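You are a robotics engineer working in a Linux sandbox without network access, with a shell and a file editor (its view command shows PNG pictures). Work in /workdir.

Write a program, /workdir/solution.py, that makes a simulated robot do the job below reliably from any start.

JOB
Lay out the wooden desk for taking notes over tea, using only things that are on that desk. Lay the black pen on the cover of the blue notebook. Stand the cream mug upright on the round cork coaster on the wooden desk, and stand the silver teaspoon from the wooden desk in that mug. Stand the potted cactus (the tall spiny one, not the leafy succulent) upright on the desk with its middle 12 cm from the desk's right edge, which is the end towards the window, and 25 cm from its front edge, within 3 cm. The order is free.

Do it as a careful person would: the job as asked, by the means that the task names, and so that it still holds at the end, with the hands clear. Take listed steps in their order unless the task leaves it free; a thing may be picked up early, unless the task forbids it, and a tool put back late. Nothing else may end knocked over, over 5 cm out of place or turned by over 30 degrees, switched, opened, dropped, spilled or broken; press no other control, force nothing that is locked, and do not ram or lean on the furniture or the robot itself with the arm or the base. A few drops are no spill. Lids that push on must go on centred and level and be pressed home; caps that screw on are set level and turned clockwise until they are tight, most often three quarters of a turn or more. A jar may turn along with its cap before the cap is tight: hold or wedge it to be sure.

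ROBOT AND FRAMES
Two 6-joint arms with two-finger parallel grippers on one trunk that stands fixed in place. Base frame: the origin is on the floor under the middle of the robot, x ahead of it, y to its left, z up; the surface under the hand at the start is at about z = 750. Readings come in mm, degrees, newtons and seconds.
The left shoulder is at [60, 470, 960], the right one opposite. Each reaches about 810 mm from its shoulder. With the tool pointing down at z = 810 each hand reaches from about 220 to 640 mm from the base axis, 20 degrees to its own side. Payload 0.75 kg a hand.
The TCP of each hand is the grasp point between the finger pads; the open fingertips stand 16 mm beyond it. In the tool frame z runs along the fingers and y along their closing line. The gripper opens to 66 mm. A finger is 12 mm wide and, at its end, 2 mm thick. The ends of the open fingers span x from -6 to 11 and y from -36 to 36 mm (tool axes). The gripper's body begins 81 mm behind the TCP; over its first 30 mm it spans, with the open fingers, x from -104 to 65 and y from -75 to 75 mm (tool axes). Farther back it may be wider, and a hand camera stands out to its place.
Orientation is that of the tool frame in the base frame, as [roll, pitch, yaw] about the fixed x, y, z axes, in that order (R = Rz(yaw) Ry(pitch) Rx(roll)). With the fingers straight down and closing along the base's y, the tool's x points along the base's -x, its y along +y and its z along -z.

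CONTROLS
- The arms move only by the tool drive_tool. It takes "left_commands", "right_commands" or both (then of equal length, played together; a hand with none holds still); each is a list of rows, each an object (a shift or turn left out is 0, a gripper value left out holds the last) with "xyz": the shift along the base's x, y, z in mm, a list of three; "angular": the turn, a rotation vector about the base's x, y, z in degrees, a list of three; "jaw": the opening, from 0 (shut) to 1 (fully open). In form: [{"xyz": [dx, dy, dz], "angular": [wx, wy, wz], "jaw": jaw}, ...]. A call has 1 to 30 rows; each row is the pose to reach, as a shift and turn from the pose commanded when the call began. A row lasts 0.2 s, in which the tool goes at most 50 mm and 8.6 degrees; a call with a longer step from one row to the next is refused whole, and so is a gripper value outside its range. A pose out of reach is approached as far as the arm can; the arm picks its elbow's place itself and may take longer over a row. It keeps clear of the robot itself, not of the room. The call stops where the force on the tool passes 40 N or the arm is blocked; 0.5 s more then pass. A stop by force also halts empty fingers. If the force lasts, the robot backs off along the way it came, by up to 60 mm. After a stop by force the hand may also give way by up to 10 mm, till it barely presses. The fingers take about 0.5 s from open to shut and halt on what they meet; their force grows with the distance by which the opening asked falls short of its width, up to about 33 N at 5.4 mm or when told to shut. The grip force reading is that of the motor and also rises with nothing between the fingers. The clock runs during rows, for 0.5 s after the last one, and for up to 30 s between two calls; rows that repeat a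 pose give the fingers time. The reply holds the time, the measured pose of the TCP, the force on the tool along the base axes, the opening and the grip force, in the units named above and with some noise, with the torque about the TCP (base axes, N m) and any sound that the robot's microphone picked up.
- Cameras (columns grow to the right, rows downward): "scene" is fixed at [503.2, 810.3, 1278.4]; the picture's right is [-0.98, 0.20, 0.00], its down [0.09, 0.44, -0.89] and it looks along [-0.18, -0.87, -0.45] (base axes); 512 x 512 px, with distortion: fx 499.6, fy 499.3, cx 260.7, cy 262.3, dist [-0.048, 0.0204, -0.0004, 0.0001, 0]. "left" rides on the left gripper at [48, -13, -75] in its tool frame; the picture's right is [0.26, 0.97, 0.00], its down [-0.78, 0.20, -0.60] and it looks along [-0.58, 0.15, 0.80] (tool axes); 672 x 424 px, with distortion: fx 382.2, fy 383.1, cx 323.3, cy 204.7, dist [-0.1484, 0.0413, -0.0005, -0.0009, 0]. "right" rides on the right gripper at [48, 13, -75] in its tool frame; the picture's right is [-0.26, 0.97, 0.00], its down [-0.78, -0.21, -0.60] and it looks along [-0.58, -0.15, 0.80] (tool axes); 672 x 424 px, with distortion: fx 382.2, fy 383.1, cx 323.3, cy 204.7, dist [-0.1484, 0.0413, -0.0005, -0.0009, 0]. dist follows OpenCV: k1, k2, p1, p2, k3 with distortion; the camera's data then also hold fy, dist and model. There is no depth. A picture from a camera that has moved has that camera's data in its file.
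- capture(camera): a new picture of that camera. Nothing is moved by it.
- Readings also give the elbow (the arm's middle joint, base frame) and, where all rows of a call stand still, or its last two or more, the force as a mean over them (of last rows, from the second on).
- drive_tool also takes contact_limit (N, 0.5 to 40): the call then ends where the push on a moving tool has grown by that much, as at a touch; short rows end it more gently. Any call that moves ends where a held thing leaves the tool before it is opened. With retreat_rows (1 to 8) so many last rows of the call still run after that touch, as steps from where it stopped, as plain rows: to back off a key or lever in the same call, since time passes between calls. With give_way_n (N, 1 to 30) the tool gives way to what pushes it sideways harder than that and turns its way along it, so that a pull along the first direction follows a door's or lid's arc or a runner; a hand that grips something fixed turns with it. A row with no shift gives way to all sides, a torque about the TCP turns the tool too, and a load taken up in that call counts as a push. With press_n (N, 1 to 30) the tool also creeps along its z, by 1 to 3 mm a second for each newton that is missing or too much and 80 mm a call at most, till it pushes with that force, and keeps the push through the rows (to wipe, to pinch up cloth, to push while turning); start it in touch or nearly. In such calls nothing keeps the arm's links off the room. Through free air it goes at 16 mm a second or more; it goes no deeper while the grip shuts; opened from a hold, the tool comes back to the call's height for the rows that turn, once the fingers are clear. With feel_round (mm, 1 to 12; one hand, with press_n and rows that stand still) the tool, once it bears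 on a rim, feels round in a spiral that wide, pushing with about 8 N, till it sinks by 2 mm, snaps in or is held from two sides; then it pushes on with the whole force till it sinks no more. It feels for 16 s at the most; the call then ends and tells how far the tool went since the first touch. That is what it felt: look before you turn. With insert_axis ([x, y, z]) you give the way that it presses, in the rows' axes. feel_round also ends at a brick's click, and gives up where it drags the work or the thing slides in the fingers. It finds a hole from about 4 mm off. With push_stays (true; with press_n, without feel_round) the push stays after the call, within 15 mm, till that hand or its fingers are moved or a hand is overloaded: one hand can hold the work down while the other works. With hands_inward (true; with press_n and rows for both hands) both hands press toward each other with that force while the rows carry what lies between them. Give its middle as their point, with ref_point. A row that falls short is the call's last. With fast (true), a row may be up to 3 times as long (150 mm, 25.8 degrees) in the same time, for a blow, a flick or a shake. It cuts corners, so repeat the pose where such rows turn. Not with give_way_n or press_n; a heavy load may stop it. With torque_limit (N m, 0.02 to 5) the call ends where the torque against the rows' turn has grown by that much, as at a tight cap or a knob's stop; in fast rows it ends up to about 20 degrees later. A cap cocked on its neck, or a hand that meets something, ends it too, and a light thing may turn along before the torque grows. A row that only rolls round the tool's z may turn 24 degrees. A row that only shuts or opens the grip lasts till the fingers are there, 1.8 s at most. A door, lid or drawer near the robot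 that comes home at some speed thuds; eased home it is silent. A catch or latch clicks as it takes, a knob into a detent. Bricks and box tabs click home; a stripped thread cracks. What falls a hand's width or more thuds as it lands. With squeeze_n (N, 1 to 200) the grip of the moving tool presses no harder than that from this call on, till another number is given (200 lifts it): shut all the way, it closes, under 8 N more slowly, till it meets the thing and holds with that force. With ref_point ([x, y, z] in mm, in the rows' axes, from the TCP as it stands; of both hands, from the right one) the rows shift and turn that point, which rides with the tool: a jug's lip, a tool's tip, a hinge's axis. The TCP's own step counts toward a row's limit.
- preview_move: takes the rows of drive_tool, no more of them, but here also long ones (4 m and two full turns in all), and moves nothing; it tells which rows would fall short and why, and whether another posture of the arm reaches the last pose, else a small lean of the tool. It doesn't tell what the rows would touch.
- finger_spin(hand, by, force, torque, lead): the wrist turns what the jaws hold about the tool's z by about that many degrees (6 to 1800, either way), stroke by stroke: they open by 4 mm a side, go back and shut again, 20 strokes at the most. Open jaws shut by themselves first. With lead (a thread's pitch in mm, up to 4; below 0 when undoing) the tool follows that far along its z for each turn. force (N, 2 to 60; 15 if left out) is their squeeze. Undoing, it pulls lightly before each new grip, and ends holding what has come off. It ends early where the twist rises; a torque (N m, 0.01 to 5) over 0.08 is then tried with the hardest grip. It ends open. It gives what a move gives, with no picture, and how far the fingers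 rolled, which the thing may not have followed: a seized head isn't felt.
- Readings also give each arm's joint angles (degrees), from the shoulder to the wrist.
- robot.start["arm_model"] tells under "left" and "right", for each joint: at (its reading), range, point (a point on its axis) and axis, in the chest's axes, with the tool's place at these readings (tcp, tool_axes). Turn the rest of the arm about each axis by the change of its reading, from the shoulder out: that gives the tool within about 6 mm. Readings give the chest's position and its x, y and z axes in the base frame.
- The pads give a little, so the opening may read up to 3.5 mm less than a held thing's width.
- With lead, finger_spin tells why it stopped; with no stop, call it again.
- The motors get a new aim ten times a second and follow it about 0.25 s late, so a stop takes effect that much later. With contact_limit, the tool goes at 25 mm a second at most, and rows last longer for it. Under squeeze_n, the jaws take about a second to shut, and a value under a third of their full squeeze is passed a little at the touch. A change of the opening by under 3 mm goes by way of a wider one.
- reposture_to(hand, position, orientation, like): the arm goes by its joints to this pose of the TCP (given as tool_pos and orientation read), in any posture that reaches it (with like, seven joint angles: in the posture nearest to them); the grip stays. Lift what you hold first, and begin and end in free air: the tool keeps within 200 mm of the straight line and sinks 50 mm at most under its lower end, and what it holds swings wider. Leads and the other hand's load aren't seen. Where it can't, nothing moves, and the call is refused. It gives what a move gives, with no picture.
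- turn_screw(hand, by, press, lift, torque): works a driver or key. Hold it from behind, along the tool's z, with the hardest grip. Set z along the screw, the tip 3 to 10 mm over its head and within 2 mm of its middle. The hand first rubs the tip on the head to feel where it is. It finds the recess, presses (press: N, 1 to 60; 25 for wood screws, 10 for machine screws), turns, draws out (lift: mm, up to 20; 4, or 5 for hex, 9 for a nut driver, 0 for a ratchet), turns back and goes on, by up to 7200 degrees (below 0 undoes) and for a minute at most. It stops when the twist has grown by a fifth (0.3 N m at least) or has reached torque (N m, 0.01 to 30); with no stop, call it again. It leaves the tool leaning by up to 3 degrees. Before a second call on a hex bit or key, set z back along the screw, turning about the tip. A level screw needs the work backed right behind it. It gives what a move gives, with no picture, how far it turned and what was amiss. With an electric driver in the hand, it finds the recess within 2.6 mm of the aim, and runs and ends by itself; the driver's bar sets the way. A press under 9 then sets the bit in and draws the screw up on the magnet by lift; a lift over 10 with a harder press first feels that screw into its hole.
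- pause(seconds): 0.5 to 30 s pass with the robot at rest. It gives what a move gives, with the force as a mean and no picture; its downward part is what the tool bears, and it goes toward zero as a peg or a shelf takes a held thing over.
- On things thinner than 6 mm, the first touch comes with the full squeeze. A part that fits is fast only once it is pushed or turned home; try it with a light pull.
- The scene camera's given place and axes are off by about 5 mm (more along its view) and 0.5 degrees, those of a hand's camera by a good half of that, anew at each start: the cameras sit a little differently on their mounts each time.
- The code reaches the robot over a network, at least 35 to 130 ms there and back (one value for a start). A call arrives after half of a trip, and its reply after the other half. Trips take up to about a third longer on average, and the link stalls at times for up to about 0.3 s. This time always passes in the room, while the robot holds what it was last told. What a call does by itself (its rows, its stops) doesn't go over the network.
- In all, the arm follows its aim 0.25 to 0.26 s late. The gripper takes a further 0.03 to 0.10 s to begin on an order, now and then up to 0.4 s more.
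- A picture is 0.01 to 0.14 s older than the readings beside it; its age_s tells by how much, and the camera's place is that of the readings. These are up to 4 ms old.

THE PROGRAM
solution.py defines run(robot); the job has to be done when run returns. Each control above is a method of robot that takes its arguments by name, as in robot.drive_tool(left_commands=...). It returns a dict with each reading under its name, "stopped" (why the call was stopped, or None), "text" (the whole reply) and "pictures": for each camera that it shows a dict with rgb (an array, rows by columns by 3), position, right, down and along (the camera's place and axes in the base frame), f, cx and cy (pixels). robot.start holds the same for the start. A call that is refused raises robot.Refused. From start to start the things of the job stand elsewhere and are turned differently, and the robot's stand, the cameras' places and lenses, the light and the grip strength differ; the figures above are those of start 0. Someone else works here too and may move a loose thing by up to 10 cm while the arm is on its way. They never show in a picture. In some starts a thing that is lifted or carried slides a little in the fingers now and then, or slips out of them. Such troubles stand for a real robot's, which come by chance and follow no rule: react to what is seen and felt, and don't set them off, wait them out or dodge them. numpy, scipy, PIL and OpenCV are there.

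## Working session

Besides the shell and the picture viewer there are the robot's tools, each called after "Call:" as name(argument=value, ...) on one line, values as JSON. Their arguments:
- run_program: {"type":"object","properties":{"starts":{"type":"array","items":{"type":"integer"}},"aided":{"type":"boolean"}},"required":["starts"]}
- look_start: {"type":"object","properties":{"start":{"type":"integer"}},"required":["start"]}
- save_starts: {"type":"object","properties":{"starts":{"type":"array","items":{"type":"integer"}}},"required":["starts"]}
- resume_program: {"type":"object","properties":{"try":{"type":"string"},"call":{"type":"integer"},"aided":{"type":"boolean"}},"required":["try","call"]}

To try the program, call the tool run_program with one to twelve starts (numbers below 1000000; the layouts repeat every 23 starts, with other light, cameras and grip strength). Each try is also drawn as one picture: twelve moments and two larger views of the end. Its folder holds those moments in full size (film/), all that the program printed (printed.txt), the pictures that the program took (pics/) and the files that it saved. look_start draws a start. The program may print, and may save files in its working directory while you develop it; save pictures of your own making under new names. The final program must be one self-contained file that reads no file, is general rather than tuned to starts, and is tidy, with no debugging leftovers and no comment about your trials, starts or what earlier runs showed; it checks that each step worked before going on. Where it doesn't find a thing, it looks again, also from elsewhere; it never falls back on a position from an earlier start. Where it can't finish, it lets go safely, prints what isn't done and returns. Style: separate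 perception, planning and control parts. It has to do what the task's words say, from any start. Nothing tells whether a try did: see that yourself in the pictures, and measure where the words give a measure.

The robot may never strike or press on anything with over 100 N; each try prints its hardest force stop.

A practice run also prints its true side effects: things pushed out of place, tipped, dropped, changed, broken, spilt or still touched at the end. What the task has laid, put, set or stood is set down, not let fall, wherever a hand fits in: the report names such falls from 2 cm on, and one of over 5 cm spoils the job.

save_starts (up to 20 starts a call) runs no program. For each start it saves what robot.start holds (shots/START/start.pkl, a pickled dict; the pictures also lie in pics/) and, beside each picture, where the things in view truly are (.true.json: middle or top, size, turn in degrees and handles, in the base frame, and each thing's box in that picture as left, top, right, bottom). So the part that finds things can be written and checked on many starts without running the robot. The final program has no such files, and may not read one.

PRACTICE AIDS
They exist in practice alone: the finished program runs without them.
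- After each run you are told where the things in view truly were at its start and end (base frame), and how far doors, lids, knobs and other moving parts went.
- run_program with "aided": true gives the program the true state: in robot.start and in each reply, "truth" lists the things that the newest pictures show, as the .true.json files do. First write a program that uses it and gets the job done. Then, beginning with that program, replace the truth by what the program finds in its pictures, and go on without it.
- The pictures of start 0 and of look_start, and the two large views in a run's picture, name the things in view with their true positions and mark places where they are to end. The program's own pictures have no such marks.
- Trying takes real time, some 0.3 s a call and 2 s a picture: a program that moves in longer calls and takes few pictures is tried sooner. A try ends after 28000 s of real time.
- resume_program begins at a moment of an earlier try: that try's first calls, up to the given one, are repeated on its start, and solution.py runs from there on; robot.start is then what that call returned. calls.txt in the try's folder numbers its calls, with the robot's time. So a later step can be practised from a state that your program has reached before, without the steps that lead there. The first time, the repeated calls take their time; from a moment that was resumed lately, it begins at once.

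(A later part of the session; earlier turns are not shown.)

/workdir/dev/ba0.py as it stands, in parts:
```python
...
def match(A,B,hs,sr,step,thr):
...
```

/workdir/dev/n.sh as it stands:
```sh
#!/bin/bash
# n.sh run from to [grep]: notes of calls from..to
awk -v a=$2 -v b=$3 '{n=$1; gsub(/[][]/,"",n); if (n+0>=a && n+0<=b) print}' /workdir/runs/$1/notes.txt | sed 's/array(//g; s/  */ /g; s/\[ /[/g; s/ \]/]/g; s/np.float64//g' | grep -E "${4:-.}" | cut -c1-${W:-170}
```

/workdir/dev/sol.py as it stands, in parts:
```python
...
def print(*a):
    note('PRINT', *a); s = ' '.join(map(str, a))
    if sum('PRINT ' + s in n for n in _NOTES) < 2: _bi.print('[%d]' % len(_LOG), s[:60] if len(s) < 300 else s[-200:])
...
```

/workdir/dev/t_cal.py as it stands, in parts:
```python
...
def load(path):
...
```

```bash
cd /workdir && cat src/p6_control.py src/p7_look.py
```

```text
# ======================================================================================================
# Control
# ======================================================================================================

class Trouble(Exception):
    """A step did not work out."""


class ForceStop(Trouble):
    """The robot ended a move because of its force reading."""


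class Arms:
    """Drives the soft joints along joint paths, leading each joint by the lag that it has shown in that direction."""

    START_LAG = rad([0, 0.9, 0.3, 0, 0, 0])
    USUAL_LAG = rad([[-0.2, -0.4, -0.15, -0.3, -0.1, -0.3], [0.2, 0.45, 0.6, 0.3, 0.35, 0.3]])
    SAG = rad([[0, 0.5, 0, 0, 0, 0], [0, 1.3, 0, 0, 0, 0]])
    LEEWAY = rad([0.4, 0.9, 0.9, 0.8, 0.9, 0.8])

    def __init__(self, robot, loads):
        self.robot, self.reply, self.loads = robot, robot.start, loads
        self.commanded = {hand: self.joints(hand) - self.START_LAG for hand in HANDS}
        self.extra_lag = {hand: np.zeros((2, 6)) for hand in HANDS}

    def joints(self, hand):
        return read_joints(self.reply, hand)

    def gap(self, hand):
        return self.reply[hand + "_finger_gap"]

    def _lags(self, hand, joints):
        """How far the joints stay from their aims at a posture, when they run up and when they run down."""
        burden = 0.45 if self.loads[hand] and self.loads[hand].name not in THIN else 0.0
        outreach = np.sin(joints[1] + UPPER_ARM_BEND) + np.sin(joints[1] + joints[2])
        return self.USUAL_LAG + self.SAG * (outreach + burden) + self.extra_lag[hand]

    def _resting_aim(self, hand):
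        return self.joints(hand) - self._lags(hand, self.joints(hand)).mean(0)

    def _fell_short(self, hand, row):
        """Whether the last reply says that the pose of a row was out of a hand's reach."""
        remark = re.search(hand + r" hand out of reach[^:]*: row ([\d, ]+)", self.reply["text"])
        return bool(remark) and str(row) in re.findall(r"\d+", remark[1])

    def _drive(self, commands, gap=None):
        """Sends joint commands as rows, one for each; raises Trouble where the robot stops short."""
        count = max(len(joints) for joints in commands.values())
        jaw = {} if gap is None else {"jaw": gap / FULL_GAP}
        for first in range(0, count, 30):
            indices = np.arange(first, min(first + 30, count))
            batch, rows = {hand: joints.take(indices, 0, mode="clip") for hand, joints in commands.items()}, {}
            for hand, joints in batch.items():
                start, poses = NOMINAL_ARM[hand].pose(self.commanded[hand]), NOMINAL_ARM[hand].pose(joints)
                rows[hand + "_commands"] = [{"xyz": (pose - start)[:3, 3].tolist(),
                                             "angular": np.degrees(turn_between(start, pose)).tolist(), **jaw} for pose in poses]
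            try:
                self.reply = self.robot.drive_tool(**rows)
            except self.robot.Refused as refusal:
                raise Trouble(f"a move was refused: {refusal}") from refusal
            stop = self.reply["stopped"]
            for hand, joints in batch.items():
                self.commanded[hand] = self._resting_aim(hand) if stop or self._fell_short(hand, len(joints)) else joints[-1]
            if stop:
                raise (ForceStop if "force" in stop else Trouble)(stop.split(";")[0])

    def _commands(self, hand, path, speed):
        """Joint commands, one a row, that take the arm along a path, and the way each joint runs at its end."""
        now = self.joints(hand)
        path = np.vstack([now, path])
        poses = NOMINAL_ARM[hand].pose(path)
        steps = np.max([norm(np.diff(poses[:, :3, 3], axis=0)) / (0.2 * speed), norm(turn_between(poses[:-1], poses[1:])) / rad(7),
                        np.abs(np.diff(path, axis=0)).max(1) / rad(4 + 5 * ramp(path[1:, 2], rad(45), rad(75)))], 0)
        clock = np.r_[0, np.cumsum(steps + 1e-9)]
        paces = np.ones(int(np.ceil(clock[-1])) + 1)
        paces[[0, -1]] = 0.5
        stops = np.stack([np.interp(np.cumsum(paces) / paces.sum() * clock[-1], clock, joint) for joint in path.T], -1)
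        commands, turning_point, running = [self.commanded[hand]], now, np.zeros(6)
        for stop in stops:
            moved = np.abs(stop - turning_point) > rad([0.06, 0.06, 0.08, 0.25, 0.2, 0.4])
            running = np.where(moved, np.sign(stop - turning_point), running)
            turning_point = np.where(moved, stop, turning_point)
            command = np.where(running == 0, commands[0], stop - np.where(running > 0, *self._lags(hand, stop)))
            before, after = NOMINAL_ARM[hand].pose(np.array([commands[-1], command]))
            pieces = int(max(norm((after - before)[:3, 3]) / 47, norm(turn_between(before, after)) / rad(8.2))) + 1
            commands.extend(np.linspace(commands[-1], command, pieces + 1)[1:])
        return np.array(commands[1:] + commands[-1:]), running

    def _learn(self, hand, running):
        """Takes note of the lags after a free move; what goes beyond their leeway is put down to the aim itself."""
        joints, ways = self.joints(hand), [running > 0, running < 0]
        surprise = np.where(ways, joints - self.commanded[hand] - self._lags(hand, joints), 0)
        extra = self.extra_lag[hand] + 0.8 * surprise + 0.6 * surprise[::-1]
        self.extra_lag[hand] = np.clip(extra, -self.LEEWAY, self.LEEWAY)
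        self.commanded[hand] = self.commanded[hand] + np.select(ways, extra - self.extra_lag[hand])

    def follow(self, paths, speed=200.0, gap=None, may_touch=False, resumptions=3):
        """Moves one arm or both along joint paths.

        The friction of a nearly straight arm can read as force enough to stop it in free air; it then goes on slowly.
        """
        plans = {hand: self._commands(hand, path, speed) for hand, path in paths.items()}
        try:
            self._drive({hand: commands for hand, (commands, _) in plans.items()}, gap)
        except ForceStop:
            note("FORCE STOP", [np.degrees(self.joints(hand)[2]).round() for hand in paths])
            if not resumptions or min(self.joints(hand)[2] for hand in paths) > rad(68):
                raise
            rest = {hand: path[np.argmin(travel(path, self.joints(hand))):] for hand, path in paths.items()}
            return self.follow(rest, min(speed, 60), gap, may_touch, 0 if may_touch else resumptions - 1)
        for hand, (_, running) in plans.items():
            note("  moved", hand, "miss", (NOMINAL_ARM[hand].pose(self.joints(hand)) - NOMINAL_ARM[hand].pose(paths[hand][-1]))[:3, 3], "run", running.astype(int), "lag", np.degrees(self.joints(hand) - self.commanded[hand]), "F", self.reply[hand + "_force"], "REACH" * ("out of reach" in self.reply["text"]))
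            if not may_touch:
                self._learn(hand, running)

    def set_gap(self, hand, gap, rows=3):
        """Moves the fingers; a stop by force halts them and eases the arm, so they then get a second go."""
        try:
            self._drive({hand: np.tile(self.commanded[hand], (rows, 1))}, gap)
        except ForceStop:
            self._drive({hand: np.tile(self.commanded[hand], (rows, 1))}, gap)

    def relax(self, hand, share=1.0):
        """Aims the joints at where they are, or by a share of that, so that the arm neither presses nor creeps."""
        aim = self.commanded[hand] + share * (self._resting_aim(hand) - self.commanded[hand])
        with contextlib.suppress(ForceStop):
            self._drive({hand: np.linspace(self.commanded[hand], aim, 3)[1:]})


REST = ((330, -440, 1080), (20, 0, 0))


def posture(hand, station):
    """Joint vector for a station that is given for the right hand as place and (heading, tilt, roll) in degrees."""
    mirror = 1 if hand == "right" else -1
    place, angles = np.multiply(station[0], (1, mirror, 1)), rad(station[1]) * (mirror, 1, mirror)
    return NOMINAL_ARM[hand].solve(frame(tool_axes(*angles), place))


class Rig:
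    """The calibrated arms in the room, with what they hold."""

    def __init__(self, robot, calibration, scene):
        self.loads = dict.fromkeys(HANDS)
        self.arms, self.calibration, self.scene = Arms(robot, self.loads), calibration, scene

    def tool(self, hand):
        return self.calibration.arm(hand).pose(self.arms.joints(hand))

    def spheres(self, hand, joints=None):
        joints = self.arms.joints(hand) if joints is None else joints
        return arm_spheres(self.calibration.arm(hand), joints, self.arms.gap(hand))

    def space(self, hand, other_joints=None):
        others = self.spheres(other_hand(hand), other_joints)
        return Space(hand, self.calibration.arm(hand), self.scene, others, self.loads[hand])

    def held(self, hand):
        """The thing in a hand, where the hand has taken it."""
        load = self.loads[hand]
        return Thing(load.name, self.tool(hand) @ load.pose)

    def grips(self, hand):
        """Whether the fingers stand as far apart as their load should hold them."""
        expected = HANDLING[self.loads[hand].name].held_gap
        return max(expected - 20, 0.6) < self.arms.gap(hand) < expected + 7

    def go(self, hand, joints):
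        """Takes a hand to a posture by a free way; tells whether there was one."""
        path = self.space(hand).route(self.arms.joints(hand), joints, self.arms.gap(hand))
        if path is not None:
            self.arms.follow({hand: path})
        return path is not None

    def rest(self, hand):
        return travel(self.arms.joints(hand), posture(hand, REST)) < 0.15 or self.go(hand, posture(hand, REST))

    def slide(self, hand, pose, speed=60.0, gap=None, may_touch=False):
        """Moves the tool straight to a pose, and tells by how much it misses it."""
        path = self.space(hand).straight(self.arms.joints(hand), pose)
        if path is None:
            raise Trouble("the arm cannot go straight on")
        self.arms.follow({hand: path}, speed, gap, may_touch)
        return (self.tool(hand) - pose)[:3, 3]

    def settle(self, hand, pose, tolerance=1.2):
        """Corrects the tool's place in free air till the readings show it at a pose."""
        for _ in range(4):
            if norm((self.tool(hand) - pose)[:3, 3]) < tolerance:
                return
            self.slide(hand, pose)


# ======================================================================================================
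# The job: looking
# ======================================================================================================

SURVEY = [((420, -430, 1020), (20, 15, -130)), ((350, -440, 1140), (85, -25, -20)), ((400, -320, 1100), (-5, 10, -100)),
          ((360, -300, 1040), (20, 20, 0)), ((420, -150, 1100), (35, 15, 100)), ((280, -190, 1110), (-10, -30, 0)),
          ((310, -160, 1070), (0, -10, -30))]


def key_points(thing):
    """A few points that a picture of the thing should show."""
    points = transform(thing.pose, body_points(thing.name))
    chosen = [points[np.argmax(norm(points - points.mean(0)))]]
    while len(chosen) < 9:
        chosen.append(points[np.argmax(norm(points[:, None] - np.array(chosen)).min(1))])
    return np.array(chosen)


class Lookout:
    """Takes the cameras to where they are needed, and keeps the scene up to date from their pictures."""

    def __init__(self, robot, rig):
        self.robot, self.rig, self.scene, self.calibration = robot, rig, rig.scene, rig.calibration
        self.casts = {}
        self.samples = {hand: self.view_of(hand, robot.start["pictures"][hand], alone=True) for hand in HANDS}

    def view_of(self, camera, picture, alone=False):
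        """A calibrated view with the robot's own parts masked."""
        view = View(camera, picture)
        if camera in HANDS:
            view.joints = read_joints(self.rig.arms.reply, camera, view.stated @ inverse(self.calibration.stated_mount[camera]))
        view.pose = self.calibration.camera_pose(view)
        for hand in HANDS:
            if hand == camera:
                tool = view.pose @ inverse(self.calibration.mount(hand))
                for side in (-1, 1):
                    view.hide(transform(tool, finger_corners(self.rig.arms.gap(hand), side)), 8 if self.calibration.views else 18)
            elif not alone:
                view.hide_spheres(self.rig.spheres(hand))
        return view

    def photograph(self, camera):
        return self.view_of(camera, self.robot.capture(camera=camera)["pictures"][camera])

    def glance(self, hand, calibrate=True):
        """A sight from where a hand stands."""
        for holder in filter(self.rig.loads.get, HANDS):
            self.scene.put(self.rig.held(holder))
        view = self.photograph(hand)
        if calibrate:
            self.calibration.extend(view, list(self.scene.things.values()))
        return Sight(view, self.casts[hand])

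    def look(self, hands, points, distance, elevation, earlier=(), near=None, calibrate=True, **wishes):
        """A sight of some points, from a new side, by the first free hand that can show them; else None."""
        for hand in itertools.filterfalse(self.rig.loads.get, hands):
            postures = self.rig.space(hand).viewpoints(
                self.samples[hand], self.calibration.mount(hand), points, self.rig.arms.joints(hand) if near is None else near,
                distance, rad(elevation), [sight.view.eye for sight in earlier], **wishes)
            if any(self.rig.go(hand, joints) for joints in postures[:6]):
                return self.glance(hand, calibrate)
        note("no viewpoint", hands, points.mean(0))
        return None

    def nearest_hands(self, place):
        return sorted(HANDS, key=lambda hand: norm(self.rig.tool(hand)[:3, 3] - place) + norm(SHOULDER[hand] - place))

    def survey(self):
        """Looks over the desk from high up, calibrates, and finds the desk and all that is on it."""
        scene, arms = self.scene, self.rig.arms
        views = [self.view_of(hand, self.robot.start["pictures"][hand]) for hand in HANDS]
        for station in SURVEY:
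            arms.follow({hand: joint_line(arms.joints(hand), posture(hand, station)) for hand in HANDS})
            views += [self.photograph(camera) for camera in HANDS + ("scene",) * (station == SURVEY[1])]
        arms.follow({hand: joint_line(arms.joints(hand), posture(hand, REST)) for hand in HANDS})
        self.calibration.learn(views)
        wood = desk_surface(self.calibration.grains)[0]
        if len(wood) < 20000:
            raise Trouble("the wooden desk was not found")
        self.casts = {hand: colour_cast([view for view in views if view.camera == hand], wood[::50]) for hand in HANDS}
        sights = [Sight(view, self.casts[view.camera]) for view in views if view.camera in HANDS]
        scene.desk = find_desk(self.calibration.grains, sights)
        self.find_monitor(sights + [Sight(view) for view in views if view.camera == "scene"])
        scene.take_stock(sights)
        self.calibration.polish(list(scene.things.values()))
        for name in list(scene.things):
            scene.relocate(name, sights, 20)
        scene.map_clutter(sights)
        self.find_edges(sights)

    def find_monitor(self, sights):
        """Looks toward the back of the desk with each hand in turn, till the views agree well on the monitor."""
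        back, extra = transform(self.scene.desk.pose, [(560, y, z) for y in (180, 320, 460) for z in (140, 260)]), []
        for _ in range(3):
            for hand in HANDS:
                extra += filter(None, [self.look([hand], back, 380, 22, extra, calibrate=False, ignore=("unseen",),
                                                 height=DESK_Z + 220)])
                self.rig.rest(hand)
            monitor = find_monitor(sights + extra, self.scene.desk)
            if monitor.support > 0.5:
                break
        if monitor.support > 0.25:
            self.scene.monitor = monitor

    def find_edges(self, sights):
        """Measures the desk's edges, with low looks under the trunk where that hides one."""
        scene, extra = self.scene, []
        scene.desk = find_desk(self.calibration.grains, sights)
        while not all(scene.desk.edges_seen) and len(extra) < 4:
            across, along = combinations((-80, -50, -20), (20, 90, 160))
            local = (along + 150, across) if scene.desk.edges_seen[0] else (across, along)
            sight = self.look(("right", "left"), transform(scene.desk.pose, np.c_[local[0], local[1], 0 * along]), 300, 15,
                              extra, height=DESK_Z + 30)
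            if sight is None:
                return
            extra.append(sight)
            scene.desk = find_desk(self.calibration.grains, sights + extra)

    def locate(self, name, hands=None, near=None):
        """Looks at a thing from close by, then from elsewhere, then all over the desk; tells whether it was found."""
        scene, sights = self.scene, []
        if name == "spoon" and scene.spoon_is_at_mug(MUG_RADIUS + 20) and self.look_into_mug():
            return True
        for distance in (230, 330, 420) if name in scene.things else ():
            thing = scene.things[name]
            sight = self.look(hands or self.nearest_hands(thing.place), key_points(thing), distance,
                              50 if name in ("mug", "cactus") else 62, sights, near, ignore=(name, "notebook", "coaster"))
            if sight:
                sights.append(sight)
                if scene.relocate(name, sights):
                    self.check_bystanders(sights, name)
                    return True
        return self.search(name, sights)

    def look_into_mug(self):
        """Looks into the mug from at least two sides; tells whether the spoon stands in it."""
        scene, sights = self.scene, []
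        for distance in (220, 220, 260, 300):
            mug = scene.things["mug"]
            sights += filter(None, [self.look(self.nearest_hands(mug.place), mug.place + ring(55, MUG_HEIGHT + 10, 8), distance, 70,
                                              sights, ignore=("mug", "spoon"))])
            if sights and scene.relocate("mug", sights) and len(sights) > 1 and scene.find_standing_spoon(sights):
                self.check_bystanders(sights, "mug")
                return True
        return False

    def search(self, name, sights):
        """Forgets where a thing was, and sweeps the desk for it."""
        self.scene.things.pop(name, None)
        for u, v in ((150, 150), (420, 150), (150, 450), (400, 400), (200, 680), (580, 100)):
            points = self.scene.desk.point(u, v) + ring(110, 0, 8)
            hands = sorted(HANDS, key=lambda hand: norm(SHOULDER[hand] - points.mean(0)))
            self.rig.rest(hands[1])
            sights += filter(None, [self.look(hands, points, 380, 65, calibrate=False, ignore=tuple(SHAPES))])
        self.scene.take_stock(sights)
        return name in self.scene.things or name == "spoon" and "mug" in self.scene.things and self.look_into_mug()

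    def check_bystanders(self, sights, *but):
        """Follows up things that the pictures show to have been moved; tells whether there were any."""
        held = [load.name for load in self.rig.loads.values() if load]
        gone = self.scene.gone_from_place([name for name in self.scene.things if name not in held + list(but)], sights)
        return any([self.scene.relocate(name, sights) for name in gone])

    def check_hold(self, hand, sights):
        """Takes note of how a thing now hangs in a hand; tells whether the pictures show it."""
        name, tool = self.rig.loads[hand].name, self.rig.tool(hand)
        self.scene.put(self.rig.held(hand))
        found = self.scene.find_held(name, tool, sights)
        self.rig.loads[hand] = Load(name, inverse(tool) @ self.scene.things[name].pose)
        return found

    def watch(self, hand, target):
        """Looks, also with the free hand, at a load and at the target under it; tells whether the target was found."""
        names = [name for name in (self.rig.loads[hand].name, target) if name]
        sights, closing_line = [self.glance(hand)], self.rig.tool(hand)[:3, 1]
        points = np.vstack([key_points(self.scene.things[name]) for name in names])
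        for distance in (270, 300, 420):
            sights += filter(None, [self.look([other_hand(hand)], points, distance, 38, sights, ignore=names,
                                              height=DESK_Z + 110, along=closing_line * (names[0] == "spoon"))])
            if names[0] == "spoon" and distance < 300:
                continue
            self.check_hold(hand, sights)
            if target is None or self.scene.relocate(target, sights):
                self.check_bystanders(sights[1:], target)
                return True
        return False
```

```bash
cd /workdir && cat src/p8_job.py dev/devtail.py dev/mem.py dev/replay.py
```

```text
# ======================================================================================================
# The job: moving the things
# ======================================================================================================

ORDER = ("pen", "mug", "spoon", "cactus")
SETBACKS = (Trouble, ValueError, LookupError, ArithmeticError, cv2.error)
NOT_DONE = {"pen": "the pen does not lie on the notebook", "mug": "the mug does not stand on the coaster",
            "spoon": "the teaspoon does not stand in the mug", "cactus": "the cactus does not stand in its place"}


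class Job:
    """Moves the things one by one, and checks each step."""

    TRIES = 7

    def __init__(self, robot):
        self.scene = Scene()
        self.rig = Rig(robot, Calibration(robot.start), self.scene)
        self.arms, self.lookout = self.rig.arms, Lookout(robot, self.rig)

    def spaces(self, hands=HANDS):
        """The room that each of these arms has while the other one rests."""
        return [self.rig.space(hand, posture(other_hand(hand), REST)) for hand in hands]

    def postures(self):
        return {hand: self.arms.joints(hand) for hand in HANDS}

    def plan(self, name):
        """A pick for a thing, and the places halfway to which it is to go first where it lies awkwardly."""
        places = final_places(name, self.scene)
        pick = best_pick(self.spaces(), name, places, self.postures())
        note("plan", name, pick and (pick.hand, round(pick.cost, 2)))
        if pick is None or pick.cost > AWKWARD + 1:
            halfway = halfway_places(self.spaces(), name, places, self.postures())
            first = halfway and best_pick(self.spaces(), name, halfway, self.postures())
            note("halfway", first and (first.hand, round(first.cost, 2), first.put.goal[:2, 3]))
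            if first and (pick is None or first.cost < pick.cost - 1):
                return first, halfway
        if pick is None:
            raise Trouble("there is no way to take it")
        return pick, None

    def approach(self, name, places, pick):
        """Brings the open hand over the thing; gives the pick as a picture from there corrects it."""
        hand = pick.hand
        self.rig.rest(other_hand(hand))
        if not self.lookout.locate(name, [hand], pick.hover):
            raise Trouble("it was not found")
        pick = best_pick(self.spaces([hand]), name, places, self.postures())
        if pick is None or not self.rig.go(hand, pick.hover):
            raise Trouble("there is no way to it")
        note("pick", hand, "tilt", np.degrees(np.arccos(-pick.grasp[2, 2] * .99999)).round(), (inverse(self.scene.things[name].pose) @ pick.grasp)[:3, 3], round(pick.cost, 1))
        expected, sights = self.scene.things[name], [self.lookout.glance(hand)]
        if not self.scene.confirm(name, sights) or self.lookout.check_bystanders(sights, name):
            raise Trouble("things have been moved")
        return pick._replace(grasp=self.scene.things[name].pose @ inverse(expected.pose) @ pick.grasp)

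    def grasp(self, name, pick):
        """Closes in on the thing, grips it and lifts it."""
        rig, hand, handling = self.rig, pick.hand, HANDLING[name]
        ready = backed_off(pick.grasp, 14 if handling.press else 45)
        rig.slide(hand, ready, gap=handling.open_gap)
        rig.settle(hand, ready)
        if self.scene.gone_from_place([name], [self.lookout.glance(hand, calibrate=False)], 0.12):
            raise Trouble("it has been moved")
        self.scene.tried_grasps.append(pick.grasp)
        rig.slide(hand, shifted(pick.grasp, -handling.press * UP), 35, may_touch=True)
        miss = (rig.tool(hand) - pick.grasp)[:3, 3]
        note("grasp miss", miss, miss @ pick.grasp[:3, :3])
        if miss @ pick.grasp[:3, 2] < -8 or norm(miss) > 11:
            raise Trouble("the fingers met something on their way")
        self.arms.relax(hand, 0.35 if handling.press else 1.0)
        self.arms.set_gap(hand, 0, 5)
        tool = rig.tool(hand)
        off_centre = transform(inverse(tool), [pick.grasp[:3, 3]])[0, 1]
        rig.loads[hand] = Load(name, frame(origin=(0, -off_centre, 0)) @ inverse(tool) @ self.scene.things[name].pose)
        note("gripped", name, self.arms.gap(hand), (tool - pick.grasp)[:3, 3])
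        for shift in pick.lifts:
            self.check_grip(hand)
            rig.slide(hand, shifted(tool, shift), 50)
        self.check_grip(hand)

    def check_grip(self, hand):
        if not self.rig.grips(hand):
            raise Trouble("the fingers do not hold it")

    def carry(self, hand, places):
        """Takes the load to just above the best of the places."""
        for options in (places, leaning_too(places)):
            space, load, joints = self.rig.space(hand), self.rig.loads[hand], self.arms.joints(hand)
            for _, put in itertools.islice(plan_puts(space, load.name, load.pose[None], joints[None], np.zeros(1), options), 30):
                path = carry_path(space, joints, put)
                if path is not None:
                    self.arms.follow({hand: path}, 130)
                    self.check_grip(hand)
                    return put
            self.rig.rest(other_hand(hand))
        raise Trouble("there is no way to carry it")

    def dip(self, hand, put):
        """Lowers the spoon's bowl past the mug's rim; tells whether the spoon stayed as it was in the fingers."""
        self.rig.settle(hand, put.above, 4)
        gap = self.arms.gap(hand)
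        self.rig.slide(hand, shifted(put.above, -35 * UP), 40)
        self.check_grip(hand)
        note("dip", gap, self.arms.gap(hand))
        return abs(self.arms.gap(hand) - gap) < 1.5

    def lower(self, hand, put):
        """Lowers the load till it is borne; tells whether it came all the way down."""
        if points_down(put.goal) and not self.dip(hand, put):
            return False
        for height, speed in ((9, 50), (-2, 25)):
            miss = self.rig.slide(hand, shifted(put.release, height * UP), speed, may_touch=height < 0)
            note("put miss", height, miss)
            self.check_grip(hand)
            if miss[2] > 10:
                return False
        self.arms.relax(hand)
        return True

    def stands_well(self, hand, put):
        """Whether a tall load is seen to stand upright at its place, before it is let go."""
        if self.rig.loads[hand].name in THIN:
            return True
        self.lookout.check_hold(hand, [self.lookout.glance(camera, calibrate=False) for camera in HANDS])
        thing = self.rig.held(hand)
        miss = thing.place - put.goal[:3, 3]
        note("stands", miss, np.degrees(np.arccos(thing.pose[2, 2] * .99999)))
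        return thing.pose[2, 2] > np.cos(rad(10)) and norm(miss[:2]) < 7 and miss[2] < 10

    def let_go(self, hand, put):
        name = self.rig.loads[hand].name
        self.arms.set_gap(hand, HANDLING[name].release_gap)
        self.rig.loads[hand] = None
        self.scene.put(Thing(name, put.goal))
        self.rig.slide(hand, put.away, 50)
        self.arms.set_gap(hand, FULL_GAP, 1)

    def deliver(self, hand, halfway=None):
        """Sets the load down at its final place, or at one of the places halfway, going by pictures of both."""
        name = self.rig.loads[hand].name
        put = self.carry(hand, halfway or final_places(name, self.scene))
        for _ in range(5):
            if not self.lookout.watch(hand, None if halfway else TARGET[name]):
                raise Trouble(f"the {TARGET[name]} was not found")
            watched, put = put, self.carry(hand, halfway or final_places(name, self.scene))
            if norm((put.above - watched.above)[:3, 3]) > 35 or norm(turn_between(put.above, watched.above)) > rad(25):
                continue
            if self.lower(hand, put) and self.stands_well(hand, put):
                return self.let_go(hand, put)
            self.rig.slide(hand, put.above)
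        raise Trouble("it does not come to rest in its place")

    def move(self, name):
        """One go at taking a thing to its place, or halfway."""
        for needed in filter(None, (name, TARGET[name])):
            if needed not in self.scene.things and not self.lookout.search(needed, []):
                raise Trouble(f"the {needed} was not found")
        pick, halfway = self.plan(name)
        pick = self.approach(name, halfway or final_places(name, self.scene), pick)
        self.grasp(name, pick)
        self.deliver(pick.hand, halfway)

    def put_aside(self, hand):
        """Sets a load down on bare desk, or failing that on whatever is under it."""
        thing = self.rig.held(hand)
        with contextlib.suppress(Trouble):
            self.deliver(hand, free_places(self.rig.space(hand), thing.name, thing.place))
        for _ in range(2):
            if self.rig.loads[hand] and self.rig.grips(hand):
                height = min(hull[:, 2].min() for hull in self.rig.held(hand).hulls()) - DESK_Z
                with contextlib.suppress(Trouble):
                    self.rig.slide(hand, shifted(self.rig.tool(hand), -height * UP), 25, may_touch=True)

    def recover(self, hand):
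        """Empties a hand, opens it and draws it clear."""
        rig = self.rig
        if rig.loads[hand] and rig.grips(hand):
            self.put_aside(hand)
        if rig.loads[hand]:
            thing, rig.loads[hand] = rig.held(hand), None
            self.scene.put(Thing(thing.name, upright(*thing.place[:2], yaw_of(thing.pose))))
            self.arms.set_gap(hand, HANDLING[thing.name].release_gap)
        if rig.space(hand).clearance(self.arms.joints(hand)) < 15:
            rig.slide(hand, backed_off(rig.tool(hand), 55))
        self.arms.set_gap(hand, FULL_GAP, 1)

    def attempt(self, name, step, *arguments):
        """Runs a step; where it goes wrong, says so and frees the hands."""
        try:
            step(*arguments)
        except SETBACKS as trouble:
            note("TRACE", "" if isinstance(trouble, Trouble) else _tb.format_exc())
            print(f"{name}: {trouble}")
            for hand in HANDS:
                with contextlib.suppress(*SETBACKS):
                    self.recover(hand)

    def open_steps(self):
        return [name for name in ORDER if not is_done(name, self.scene)]

    def work(self):
        """Works till a last look at every thing shows the job done, or the tries are used up."""
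        self.lookout.survey()
        tries, checked = dict.fromkeys(ORDER, 0), set()
        while True:
            to_do = [name for name in self.open_steps() if tries[name] < self.TRIES]
            if "mug" in to_do and "spoon" in to_do:
                to_do.remove("spoon")
            if to_do:
                name = min(to_do, key=lambda name: tries[name] // 3)
                tries[name], checked = tries[name] + 1, set()
                self.attempt(name, self.move, name)
            elif len(checked) < len(ORDER):
                name = next(name for name in ORDER if name not in checked)
            else:
                return
            if name in self.scene.things:
                self.attempt(name, self.lookout.locate, name)
            checked.add(name)


def run(robot):
    job = Job(robot)
    job.attempt("the job", job.work)
    for hand in HANDS * 2:
        job.attempt("clearing the hands", job.rig.rest, hand)
    for name in job.open_steps():
        print("Not done:", NOT_DONE[name])


# ---- development only
import pickle as _pk, time as _tm, traceback as _tb, builtins as _bi
np.set_printoptions(suppress=True, linewidth=250, precision=2, legacy='1.25')
_LOG, _NOTES, _ECHO, _JOB = [], [], [False], []
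_TN = {'mug': 'mug', 'cactus': 'potted cactus', 'notebook': 'notebook', 'coaster': 'coaster', 'pen': 'pen', 'spoon': 'teaspoon'}
_MID = {'mug': (19, 0, 47.5), 'cactus': (0, 0, 61.5), 'notebook': (0, 0, 6.5), 'coaster': (0, 0, 3), 'pen': (0, 0, 5), 'spoon': (0, 0, 6.5)}
def note(*a):
    _NOTES.append('[%d] ' % len(_LOG) + ' '.join(str(x) for x in a))
    if _ECHO[0]: _bi.print(_NOTES[-1])
def print(*a):
    note('PRINT', *a); s = ' '.join(map(str, a))
    if sum('PRINT ' + s in n for n in _NOTES) < 2: _bi.print('[%d]' % len(_LOG), s[:60] if len(s) < 300 else s[-200:])
def _spy(o, last={}):
    if not _JOB or 'truth' not in o or 'left_tool_pos' not in o: return
    job = _JOB[0].rig
    for t in o['truth']:
        if 'centre' in t and t['name'] in _TN.values() and t['centre'][1] > -700:
            held = [h for h, l in job.loads.items() if l and _TN[l.name] == t['name']]
            if held:
                h = held[0]; l = job.loads[h]; T = job.calibration.arm(h).pose(NOMINAL_ARM[h].solve(read_pose(o, h)))
                e = np.array(t['centre']) - transform(T @ l.pose, [_MID[l.name]])[0]
                note('    TRUE held', l.name, t['centre'], 'off', e.round(1), 'in tool', (e @ T[:3, :3]).round(1), 'tilt', t.get('tilt'), 'believed %.0f' % np.degrees(np.arccos(min(1, (T @ l.pose)[2, 2]))), 'gap', o[h + '_finger_gap'])
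            elif t['name'] not in last or norm(np.subtract(last[t['name']], t['centre'])) > 1.8:
                note('    TRUE', t['name'], t['centre'], 'yaw', t['yaw'], 'tilt', t.get('tilt'), 'was', last.get(t['name']))
            else: continue
            last[t['name']] = t['centre']
class _Rec:
    def __init__(s, r): s.r, s.start, s.Refused = r, r.start, r.Refused
    def __getattr__(s, n):
        def f(**k):
            try: o = getattr(s.r, n)(**k)
            except s.Refused as e:
                _LOG.append((n, k, str(e))); note('REFUSED', n, e); raise
            _LOG.append((n, k, dict(o))); _spy(o); return o
        return f
_init = Job.__init__
def _init2(s, r): _JOB[:] = [s]; _init(s, r)
Job.__init__ = _init2
_CALLS, _SIGHTS = [], {}
def _tap(n):
    f = getattr(Scene, n)
    def g(s, *a):
        ids = []
        for x in next(x for x in a if isinstance(x, list) and (not x or isinstance(x[0], Sight))):
            ids.append(x.view.call); _SIGHTS[x.view.call] = (x.view.camera, x.view.pose, np.packbits(x.view.clear > 0), _JOB[0].lookout.casts[x.view.camera])
        tr = {t['name']: t for l in _LOG[-4:] if not isinstance(l[2], str) for t in l[2].get('truth', ()) if 'centre' in t and t['centre'][1] > -700}
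        before = {k: t.pose for k, t in s.things.items()}; r = f(s, *a)
        _CALLS.append(dict(call=len(_LOG), fn=n, name=a[0], tool=a[1] if n == 'find_held' else None, ids=ids, before=before, after={k: t.pose for k, t in s.things.items()}, desk=s.desk.pose, truth=tr, result=r))
        return r
    setattr(Scene, n, g)
for _n in ('relocate', 'confirm', 'find_held'): _tap(_n)
_vo = Lookout.view_of
def _vo2(s, c, *a, **k): v = _vo(s, c, *a, **k); v.call = len(_LOG) or c; return v
Lookout.view_of = _vo2
_run = run
def run(robot):
    t = _tm.process_time()
    try: _run(_Rec(robot))
    except Exception: print(_tb.format_exc())
    _bi.print('cpu %.0f calls %d' % (_tm.process_time() - t, len(_LOG)))
    if type(robot).__name__ == 'Replay': return
    _pk.dump((_CALLS, _SIGHTS), open('taps.pkl', 'wb'))
    open('notes.txt', 'w').write('\n'.join(_NOTES)); _pk.dump((dict(robot.start), _LOG), open('rec.pkl', 'wb'))
import sys,resource,tracemalloc; sys.path.insert(0,'/workdir/dev')
from replay import *
d=sys.argv[1]; M=module(None if len(sys.argv)>2 else d); r=Replay(d)
peak=lambda: resource.getrusage(0).ru_maxrss//1024
print('base',rss(),peak()); tracemalloc.start(); seen={}
n0=M.note
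def note(*a):
    c,p=tracemalloc.get_traced_memory(); tracemalloc.reset_peak(); k=a[0].strip()[:9]
    if p>seen.get(k,(0,0))[0]*1e6: seen[k]=(p//10**6,c//10**6,r.i,rss())
    n0(*a)
M.note=note
try: M.run(r)
except Stop: pass
print(seen); print('end',r.i,rss(),peak())
# replays a recorded run through its own solution.py (or the current build): replay(dir, stop_at=None, current=False)
import sys,pickle,types
class Stop(BaseException): pass
class Replay:
    is_replay=True
    class Refused(Exception): pass
    def __init__(s,d,stop=None): s.start,s.log=pickle.load(open(d+'/rec.pkl','rb')); s.i=0; s.stop=stop
    def __getattr__(s,n):
        def f(**k):
            if s.i>=len(s.log) or s.stop is not None and s.i>=s.stop: raise Stop()
            m,_,o=s.log[s.i]; s.i+=1
            if m!=n: print('diverged at',s.i,m,n); raise Stop()
            if isinstance(o,str): raise s.Refused(o)
            return o
        return f
def module(d=None):
    src=open(d+'/solution.py' if d else '/workdir/dev/sol.py').read().split('# ---- development only')[0]+open('/workdir/dev/devtail.py').read()
    M=types.ModuleType('sol'); sys.modules['sol']=M; exec(compile(src,'sol','exec'),M.__dict__); return M
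def replay(d,stop=None,current=False,M=None):
    M=M or module(None if current else d); r=Replay(d,stop)
    try: M.run(r)
    except Stop: pass
    return M,M._JOB[0],r
if __name__=='__main__':
    M,j,r=replay(sys.argv[1]); pickle.dump((M._CALLS,M._SIGHTS),open(sys.argv[1]+'/taps.pkl','wb'))
```

```bash
cd /workdir && cp -r src src_bak_$(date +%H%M) && cat > /tmp/a.py <<'E'
import pickle,glob,re
import numpy as np
for d in sorted(glob.glob('runs/01[5-7]*')):
    try: st,log=pickle.load(open(d+'/rec.pkl','rb'))
    except Exception as e: print(d,e); continue
    for i,(n,k,o) in enumerate(log):
        if isinstance(o,str): print(d,i+1,'REFUSED',o[:200]); continue
        t=o['text']
        extra=[l for l in t.split('\n') if not re.match(r'^(time|left_|right_|chest)',l) and n=='drive_tool']
        s=' | '.join(extra)
        if 'reach' in s or o['stopped'] or 'short' in s: print(d[5:],i+1,[len(v) for v in k.values()],s[:330])
E
python3 /tmp/a.py | cut -c1-380 | head -50; df -h /workdir | tail -1; free -m
```

```text
015_start4 98 [5] right joints allow a turn about the tool's z of: [130.0, -210.0] | stops so far: 1, the hardest at 52 N | stopped in row 1 (right hand): the force on the tool passed its limit at 52 N (the readings are from after the stop); the commanded pose is now the measured one
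016_start13 69 [10] right joints allow a turn about the tool's z of: [150.0, -190.0] | stops so far: 1, the hardest at 40 N | stopped in row 3 (right hand): the force on the tool passed its limit at 40 N (the readings are from after the stop); the commanded pose is now the measured one
016_start13 70 [16] right joints allow a turn about the tool's z of: [160.0, -190.0] | stops so far: 2, the hardest at 40 N | stopped in row 4 (right hand): the force on the tool passed its limit at 40 N (the readings are from after the stop); the commanded pose is now the measured one
016_start14 97 [14] left joints allow a turn about the tool's z of: [130.0, -210.0] | stops so far: 1, the hardest at 40 N | stopped in row 2 (left hand): the force on the tool passed its limit at 40 N (the readings are from after the stop); the commanded pose is now the measured one
016_start14 98 [27] left joints allow a turn about the tool's z of: [130.0, -210.0] | stops so far: 2, the hardest at 40 N | stopped in row 4 (left hand): the force on the tool passed its limit at 40 N (the readings are from after the stop); the commanded pose is now the measured one
016_start18 75 [5] left joints allow a turn about the tool's z of: [170.0, -170.0] | stops so far: 1, the hardest at 40 N | stopped in row 3 (left hand): the force on the tool passed its limit at 40 N (the readings are from after the stop); the commanded pose is now the measured one
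016_start18 76 [5] left joints allow a turn about the tool's z of: [170.0, -170.0] | stops so far: 2, the hardest at 40 N | stopped in row 5 (left hand): the force on the tool passed its limit at 40 N (the readings are from after the stop); the commanded pose is now the measured one
016_start18 77 [5] left joints allow a turn about the tool's z of: [170.0, -170.0] | stops so far: 3, the hardest at 40 N | stopped in row 5 (left hand): the force on the tool passed its limit at 40 N (the readings are from after the stop); the commanded pose is now the measured one
016_start18 78 [5] left joints allow a turn about the tool's z of: [170.0, -170.0] | stops so far: 4, the hardest at 40 N | stopped in row 4 (left hand): the force on the tool passed its limit at 40 N (the readings are from after the stop); the commanded pose is now the measured one
016_start19 124 [5] left joints allow a turn about the tool's z of: [110.0, -130.0] | stops so far: 1, the hardest at 40 N | stopped in row 1 (left hand): the force on the tool passed its limit at 40 N (the readings are from after the stop); the commanded pose is now the measured one
016_start19 128 [25] left joints allow a turn about the tool's z of: [140.0, -200.0] | stops so far: 1, the hardest at 40 N | stopped in row 13 (left hand): the held thing left the tool; the commanded pose is now the measured one
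016_start22 117 [5] right joints allow a turn about the tool's z of: [300.0, -50.0] | stops so far: 1, the hardest at 40 N | stopped in row 1 (right hand): the force on the tool passed its limit at 40 N (the readings are from after the stop); the commanded pose is now the measured one
runs/017_start101 [Errno 2] No such file or directory: 'runs/017_start101/rec.pkl'
017_start107 110 [30] right joints allow a turn about the tool's z of: [130.0, -220.0] | heard: thud | stopped in row 25 (right hand): the held thing left the tool; the commanded pose is now the measured one
017_start111 143 [30] left hand out of reach, approached as far as the arm can: row 11 (row 11: the arm would meet the robot's body; short by 24.0 mm and 3.0 degrees) | left joints allow a turn about the tool's z of: [180.0, -60.0]
017_start111 144 [7] left hand out of reach, approached as far as the arm can: row 2 (row 2: the arm is stretched; short by 25.0 mm and 5.0 degrees) | left joints allow a turn about the tool's z of: [210.0, -60.0]
017_start111 146 [28] left hand out of reach, approached as far as the arm can: row 1 (row 1: the arm is stretched; short by 25.0 mm and 4.0 degrees) | left joints allow a turn about the tool's z of: [200.0, -20.0]
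017_start111 161 [19] left hand out of reach, approached as far as the arm can: row 1 (row 1: the arm is stretched; short by 41.0 mm and 4.0 degrees) | left joints allow a turn about the tool's z of: [200.0, -20.0]
017_start111 174 [27] left hand out of reach, approached as far as the arm can: row 1 (row 1: the arm would meet the robot's body; short by 33.0 mm and 3.0 degrees) | left joints allow a turn about the tool's z of: [200.0, 0.0]
017_start111 176 [22] left hand out of reach, approached as far as the arm can: row 1 (row 1: the arm would meet the robot's body; short by 38.0 mm and 7.0 degrees) | left joints allow a turn about the tool's z of: [200.0, 0.0]
017_start111 178 [22] left hand out of reach, approached as far as the arm can: row 1 (row 1: the arm is stretched; short by 43.0 mm and 4.0 degrees) | left joints allow a turn about the tool's z of: [200.0, 0.0]
017_start111 180 [28] left hand out of reach, approached as far as the arm can: row 1 (row 1: the arm would meet the robot's body; short by 39.0 mm and 4.0 degrees) | left joints allow a turn about the tool's z of: [200.0, 0.0]
017_start111 183 [30] left hand out of reach, approached as far as the arm can: row 1 (row 1: the arm is stretched; short by 38.0 mm and 3.0 degrees) | left joints allow a turn about the tool's z of: [200.0, 0.0]
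017_start111 187 [23] left hand out of reach, approached as far as the arm can: row 1 (row 1: the arm is stretched; short by 39.0 mm and 2.0 degrees) | left joints allow a turn about the tool's z of: [200.0, 0.0] | the left forearm leant on something, up to 4 N
017_start111 189 [18] left hand out of reach, approached as far as the arm can: row 1 (row 1: the arm would meet the robot's body; short by 42.0 mm and 5.0 degrees) | left joints allow a turn about the tool's z of: [200.0, 0.0]
017_start111 191 [23] left hand out of reach, approached as far as the arm can: row 1 (row 1: the arm would meet the robot's body; short by 44.0 mm and 4.0 degrees) | left joints allow a turn about the tool's z of: [200.0, 0.0]
017_start111 193 [28] left hand out of reach, approached as far as the arm can: row 1 (row 1: the arm is stretched; short by 32.0 mm and 7.0 degrees) | left joints allow a turn about the tool's z of: [200.0, 0.0]
017_start111 203 [30] left hand out of reach, approached as far as the arm can: row 1 (row 1: the arm is stretched; short by 38.0 mm and 3.0 degrees) | left joints allow a turn about the tool's z of: [200.0, 0.0]
017_start111 206 [30] left hand out of reach, approached as far as the arm can: row 1 (row 1: the arm is stretched; short by 38.0 mm and 3.0 degrees) | left joints allow a turn about the tool's z of: [200.0, 0.0]
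017_start111 210 [23] left hand out of reach, approached as far as the arm can: row 1 (row 1: the arm is stretched; short by 38.0 mm and 3.0 degrees) | left joints allow a turn about the tool's z of: [200.0, 0.0] | the left forearm leant on something, up to 6 N
017_start111 212 [18] left hand out of reach, approached as far as the arm can: row 1 (row 1: the arm would meet the robot's body; short by 42.0 mm and 5.0 degrees) | left joints allow a turn about the tool's z of: [200.0, 0.0] | the left forearm leant on something, up to 6 N
017_start111 214 [23] left hand out of reach, approached as far as the arm can: row 1 (row 1: the arm would meet the robot's body; short by 45.0 mm and 4.0 degrees) | left joints allow a turn about the tool's z of: [200.0, 0.0] | the left forearm leant on something, up to 5 N
017_start111 216 [28] left hand out of reach, approached as far as the arm can: row 1 (row 1: the arm is stretched; short by 32.0 mm and 7.0 degrees) | left joints allow a turn about the tool's z of: [200.0, 0.0] | the left forearm leant on something, up to 5 N
017_start111 219 [30] left hand out of reach, approached as far as the arm can: row 1 (row 1: the arm is stretched; short by 37.0 mm and 3.0 degrees) | left joints allow a turn about the tool's z of: [200.0, 0.0] | the left forearm leant on something, up to 5 N
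017_start111 222 [30] left hand out of reach, approached as far as the arm can: row 1 (row 1: the arm is stretched; short by 39.0 mm and 3.0 degrees) | left joints allow a turn about the tool's z of: [200.0, 0.0] | the left forearm leant on something, up to 4 N
017_start111 226 [23] left hand out of reach, approached as far as the arm can: row 1 (row 1: the arm is stretched; short by 38.0 mm and 3.0 degrees) | left joints allow a turn about the tool's z of: [200.0, 0.0] | the left forearm leant on something, up to 7 N
017_start111 228 [18] left hand out of reach, approached as far as the arm can: row 1 (row 1: the arm would meet the robot's body; short by 42.0 mm and 5.0 degrees) | left joints allow a turn about the tool's z of: [200.0, 0.0] | the left forearm leant on something, up to 7 N
017_start111 230 [23] left hand out of reach, approached as far as the arm can: row 1 (row 1: the arm would meet the robot's body; short by 45.0 mm and 4.0 degrees) | left joints allow a turn about the tool's z of: [200.0, 0.0] | the left forearm leant on something, up to 7 N
017_start111 232 [28] left hand out of reach, approached as far as the arm can: row 1 (row 1: the arm is stretched; short by 32.0 mm and 7.0 degrees) | left joints allow a turn about the tool's z of: [200.0, 0.0] | the left forearm leant on something, up to 6 N
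017_start111 236 [30] left hand out of reach, approached as far as the arm can: row 1 (row 1: the arm is stretched; short by 38.0 mm and 3.0 degrees) | left joints allow a turn about the tool's z of: [200.0, 0.0] | the left forearm leant on something, up to 4 N
017_start111 239 [30] left hand out of reach, approached as far as the arm can: row 1 (row 1: the arm is stretched; short by 39.0 mm and 3.0 degrees) | left joints allow a turn about the tool's z of: [200.0, 0.0] | the left forearm leant on something, up to 5 N
017_start111 243 [23] left hand out of reach, approached as far as the arm can: row 1 (row 1: the arm is stretched; short by 37.0 mm and 3.0 degrees) | left joints allow a turn about the tool's z of: [200.0, 0.0] | the left forearm leant on something, up to 7 N
017_start111 245 [18] left hand out of reach, approached as far as the arm can: row 1 (row 1: the arm would meet the robot's body; short by 42.0 mm and 5.0 degrees) | left joints allow a turn about the tool's z of: [200.0, 0.0] | the left forearm leant on something, up to 7 N
017_start111 247 [23] left hand out of reach, approached as far as the arm can: row 1 (row 1: the arm would meet the robot's body; short by 44.0 mm and 4.0 degrees) | left joints allow a turn about the tool's z of: [200.0, 0.0] | the left forearm leant on something, up to 7 N
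017_start111 249 [28] left hand out of reach, approached as far as the arm can: row 1 (row 1: the arm is stretched; short by 32.0 mm and 7.0 degrees) | left joints allow a turn about the tool's z of: [200.0, 0.0] | the left forearm leant on something, up to 6 N
017_start111 253 [30] left hand out of reach, approached as far as the arm can: row 1 (row 1: the arm is stretched; short by 39.0 mm and 3.0 degrees) | left joints allow a turn about the tool's z of: [200.0, 0.0] | the left forearm leant on something, up to 4 N
017_start111 256 [30] left hand out of reach, approached as far as the arm can: row 1 (row 1: the arm is stretched; short by 38.0 mm and 3.0 degrees) | left joints allow a turn about the tool's z of: [200.0, 0.0] | the left forearm leant on something, up to 4 N
017_start111 260 [23] left hand out of reach, approached as far as the arm can: row 1 (row 1: the arm is stretched; short by 39.0 mm and 3.0 degrees) | left joints allow a turn about the tool's z of: [200.0, 0.0] | the left forearm leant on something, up to 7 N
017_start111 262 [18] left hand out of reach, approached as far as the arm can: row 1 (row 1: the arm would meet the robot's body; short by 42.0 mm and 5.0 degrees) | left joints allow a turn about the tool's z of: [200.0, 0.0] | the left forearm leant on something, up to 7 N
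017_start111 264 [23] left hand out of reach, approached as far as the arm can: row 1 (row 1: the arm would meet the robot's body; short by 44.0 mm and 4.0 degrees) | left joints allow a turn about the tool's z of: [200.0, 0.0] | the left forearm leant on something, up to 7 N
/dev/vda        252G  5.5G   76G   7% /
               total        used        free      shared  buff/cache   available
Mem:            3984         387        2286          13        1538        3597
Swap:              0           0           0
```

```bash
cd /workdir && cat > /tmp/a.py <<'E'
import pickle,glob,re,sys
import numpy as np
sys.path.insert(0,'dev')
import sol as M
st,log=pickle.load(open('runs/017_start111/rec.pkl','rb'))
for i in range(138,148):
    n,k,o=log[i]
    if n!='drive_tool': print(i+1,n,k); continue
    print(i+1,list(k),o['left_joint angles'],o['left_tool_pos'],o['left_elbow'])
    if i==142:
        p=np.array(log[i-1][2].get('left_tool_pos',[0,0,0]))
        print([np.round(r['xyz']).tolist() for r in k['left_commands'][::3]])
E
python3 /tmp/a.py; cat dev/t10.py dev/t13.py; cat dev/f.sh
```

```text
139 ['right_commands'] [83.2, 58.7, 0.0, 35.5, -44.7, 98.7, 114.5] [262.8, -55.4, 904.9] [93.9, 185.0, 1064.9]
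140 ['right_commands'] [83.2, 58.7, 0.0, 35.5, -44.7, 98.7, 114.5] [262.9, -55.4, 904.7] [93.9, 185.0, 1064.9]
141 ['right_commands'] [83.1, 58.8, 0.0, 35.6, -44.7, 98.7, 114.5] [263.0, -55.3, 903.7] [94.0, 185.0, 1063.9]
142 capture {'camera': 'right'}
143 ['left_commands'] [113.3, 45.5, 0.0, 35.5, -28.0, 93.0, 110.5] [-78.6, -89.7, 998.6] [-41.0, 235.1, 1127.9]
[[-1.0, -1.0, 35.0], [-107.0, -34.0, 58.0], [-219.0, -46.0, 86.0], [-331.0, -35.0, 115.0], [-311.0, -24.0, 128.0], [-203.0, -3.0, 126.0], [-98.0, 46.0, 124.0], [-11.0, 122.0, 121.0], [48.0, 222.0, 116.0], [66.0, 336.0, 109.0]]
144 ['left_commands'] [111.5, 55.0, 0.0, 14.4, -30.4, 96.6, 111.2] [-66.8, -124.3, 1020.0] [-43.1, 210.1, 1082.9]
145 capture {'camera': 'left'}
146 ['left_commands'] [112.6, 55.6, 0.0, 13.2, -32.1, 96.9, 110.7] [-72.6, -123.7, 1023.4] [-47.9, 210.1, 1080.0]
147 ['right_commands'] [112.6, 55.1, 0.0, 14.3, -32.2, 96.3, 111.0] [-72.8, -123.9, 1023.7] [-48.0, 211.0, 1083.0]
148 capture {'camera': 'right'}
# offline planning test on true layouts
from t8 import *
import json,glob
def truescene(st):
    tr={}
    for f in glob.glob(f'shots/{st}/pics/*.true.json')+glob.glob(f'shots/{st+23}/pics/*.true.json'):
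        for t in json.load(open(f))['things']:
            if not(t['name']=='coaster' and 'top' in t or t['name']=='teaspoon' and t['centre'][2]>780): tr[t['name']]=t
    sc=Scene(); D=tpose(tr,'desk window end'); sc.desk=Desk(D,[1,1])
    sc.monitor=Thing('monitor',D@upright(500,232,np.arctan2(-.49,.87),0),[block('blue',(-4,0,65),(32,524,380))])
    for n in TN: sc.things[n]=Thing(n,tpose(tr,TN[n]))
    return sc
def space(h,sc): return Space(h,NOMINAL_ARM[h],sc,arm_spheres(NOMINAL_ARM[other_hand(h)],posture(other_hand(h),REST)))
if __name__=='__main__':
  for st in range(23):
    try: sc=truescene(st)
    except KeyError as e: print(st,'missing',e); continue
    o=[]; t=time.time()
    for n in ORDER:
        S=[space(h,sc) for h in HANDS]; R={h:posture(h,REST) for h in HANDS}
        p=best_pick(S,n,final_places(n,sc),R); pre=''
        if p is None or p.cost>AWKWARD+1:
            hw=halfway_places(S,n,final_places(n,sc),R); f=hw and best_pick(S,n,hw,R)
            pre='[direct %s via %s]'%(p and round(p.cost,1),f and (f.hand[0],round(f.cost,1),f.put.goal[:2,3].round(),f.lifts[-1].round()))
            if f:
                sc.things[n]=Thing(n,f.put.goal); p=best_pick([space(h,sc) for h in HANDS],n,final_places(n,sc),R)
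        o.append('%s %s%s'%(n,pre,'NONE' if p is None else '%s %.1f t%2.0f/%2.0f %s%s'%(p.hand[0],p.cost,np.degrees(np.arccos(-p.grasp[2,2])),np.degrees(np.arccos(min(1,-p.put.release[2,2]))),'%3.0f'%(inverse(sc.things[n].pose)@p.grasp@[3,0,16*(n in THIN),1])[0 if n in THIN else 2],'*' if len(p.lifts)>2 else ' ')))
        sc.things[n]=Thing(n,p.put.goal if p else final_places(n,sc).poses[0])
    print('%2d'%st,' | '.join(o),'%.1fs'%(time.time()-t))
from t10 import *
rs=np.random.default_rng(int(sys.argv[2])); n=sys.argv[1]; tot=0; out=[]
for st in range(23):
    for k in range(3):
        sc=truescene(st)
        for m in ORDER[:ORDER.index(n)]:
            P=final_places(m,sc).poses; sc.things[m]=Thing(m,P[rs.integers(len(P))])
        for _ in range(50):
            a=rs.uniform(0,6.28); d=rs.uniform(58,98)*np.array([np.cos(a),np.sin(a),0]); P=shifted(sc.things[n].pose,d); pts=transform(P,body_points(n))
            if space('left',sc).room_round(pts,(n,))>8 and sc.desk.holds(pts,5).all(): break
        else: continue
        sc.things[n]=Thing(n,P); tot+=1
        S=[space(h,sc) for h in HANDS]; R={h:posture(h,REST) for h in HANDS}
        p=best_pick(S,n,final_places(n,sc),R)
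        if p is None:
            hw=halfway_places(S,n,final_places(n,sc),R); p=hw and best_pick(S,n,hw,R)
        if p is None: out.append('%d:%s y%.0f r%.0f'%(st,P[:2,3].round().astype(int),np.degrees(yaw_of(P)),min(norm((P[:3,3]-SHOULDER[h])[:2]) for h in HANDS)))
print(n,len(out),'of',tot,*out,sep=' | ')
#!/bin/bash
W=${W:-170} /workdir/dev/n.sh "$@" | sed 's/run .* lag/lag/' | grep -v -E 'TRACE $|still there\? [a-z]* 0.6'
```

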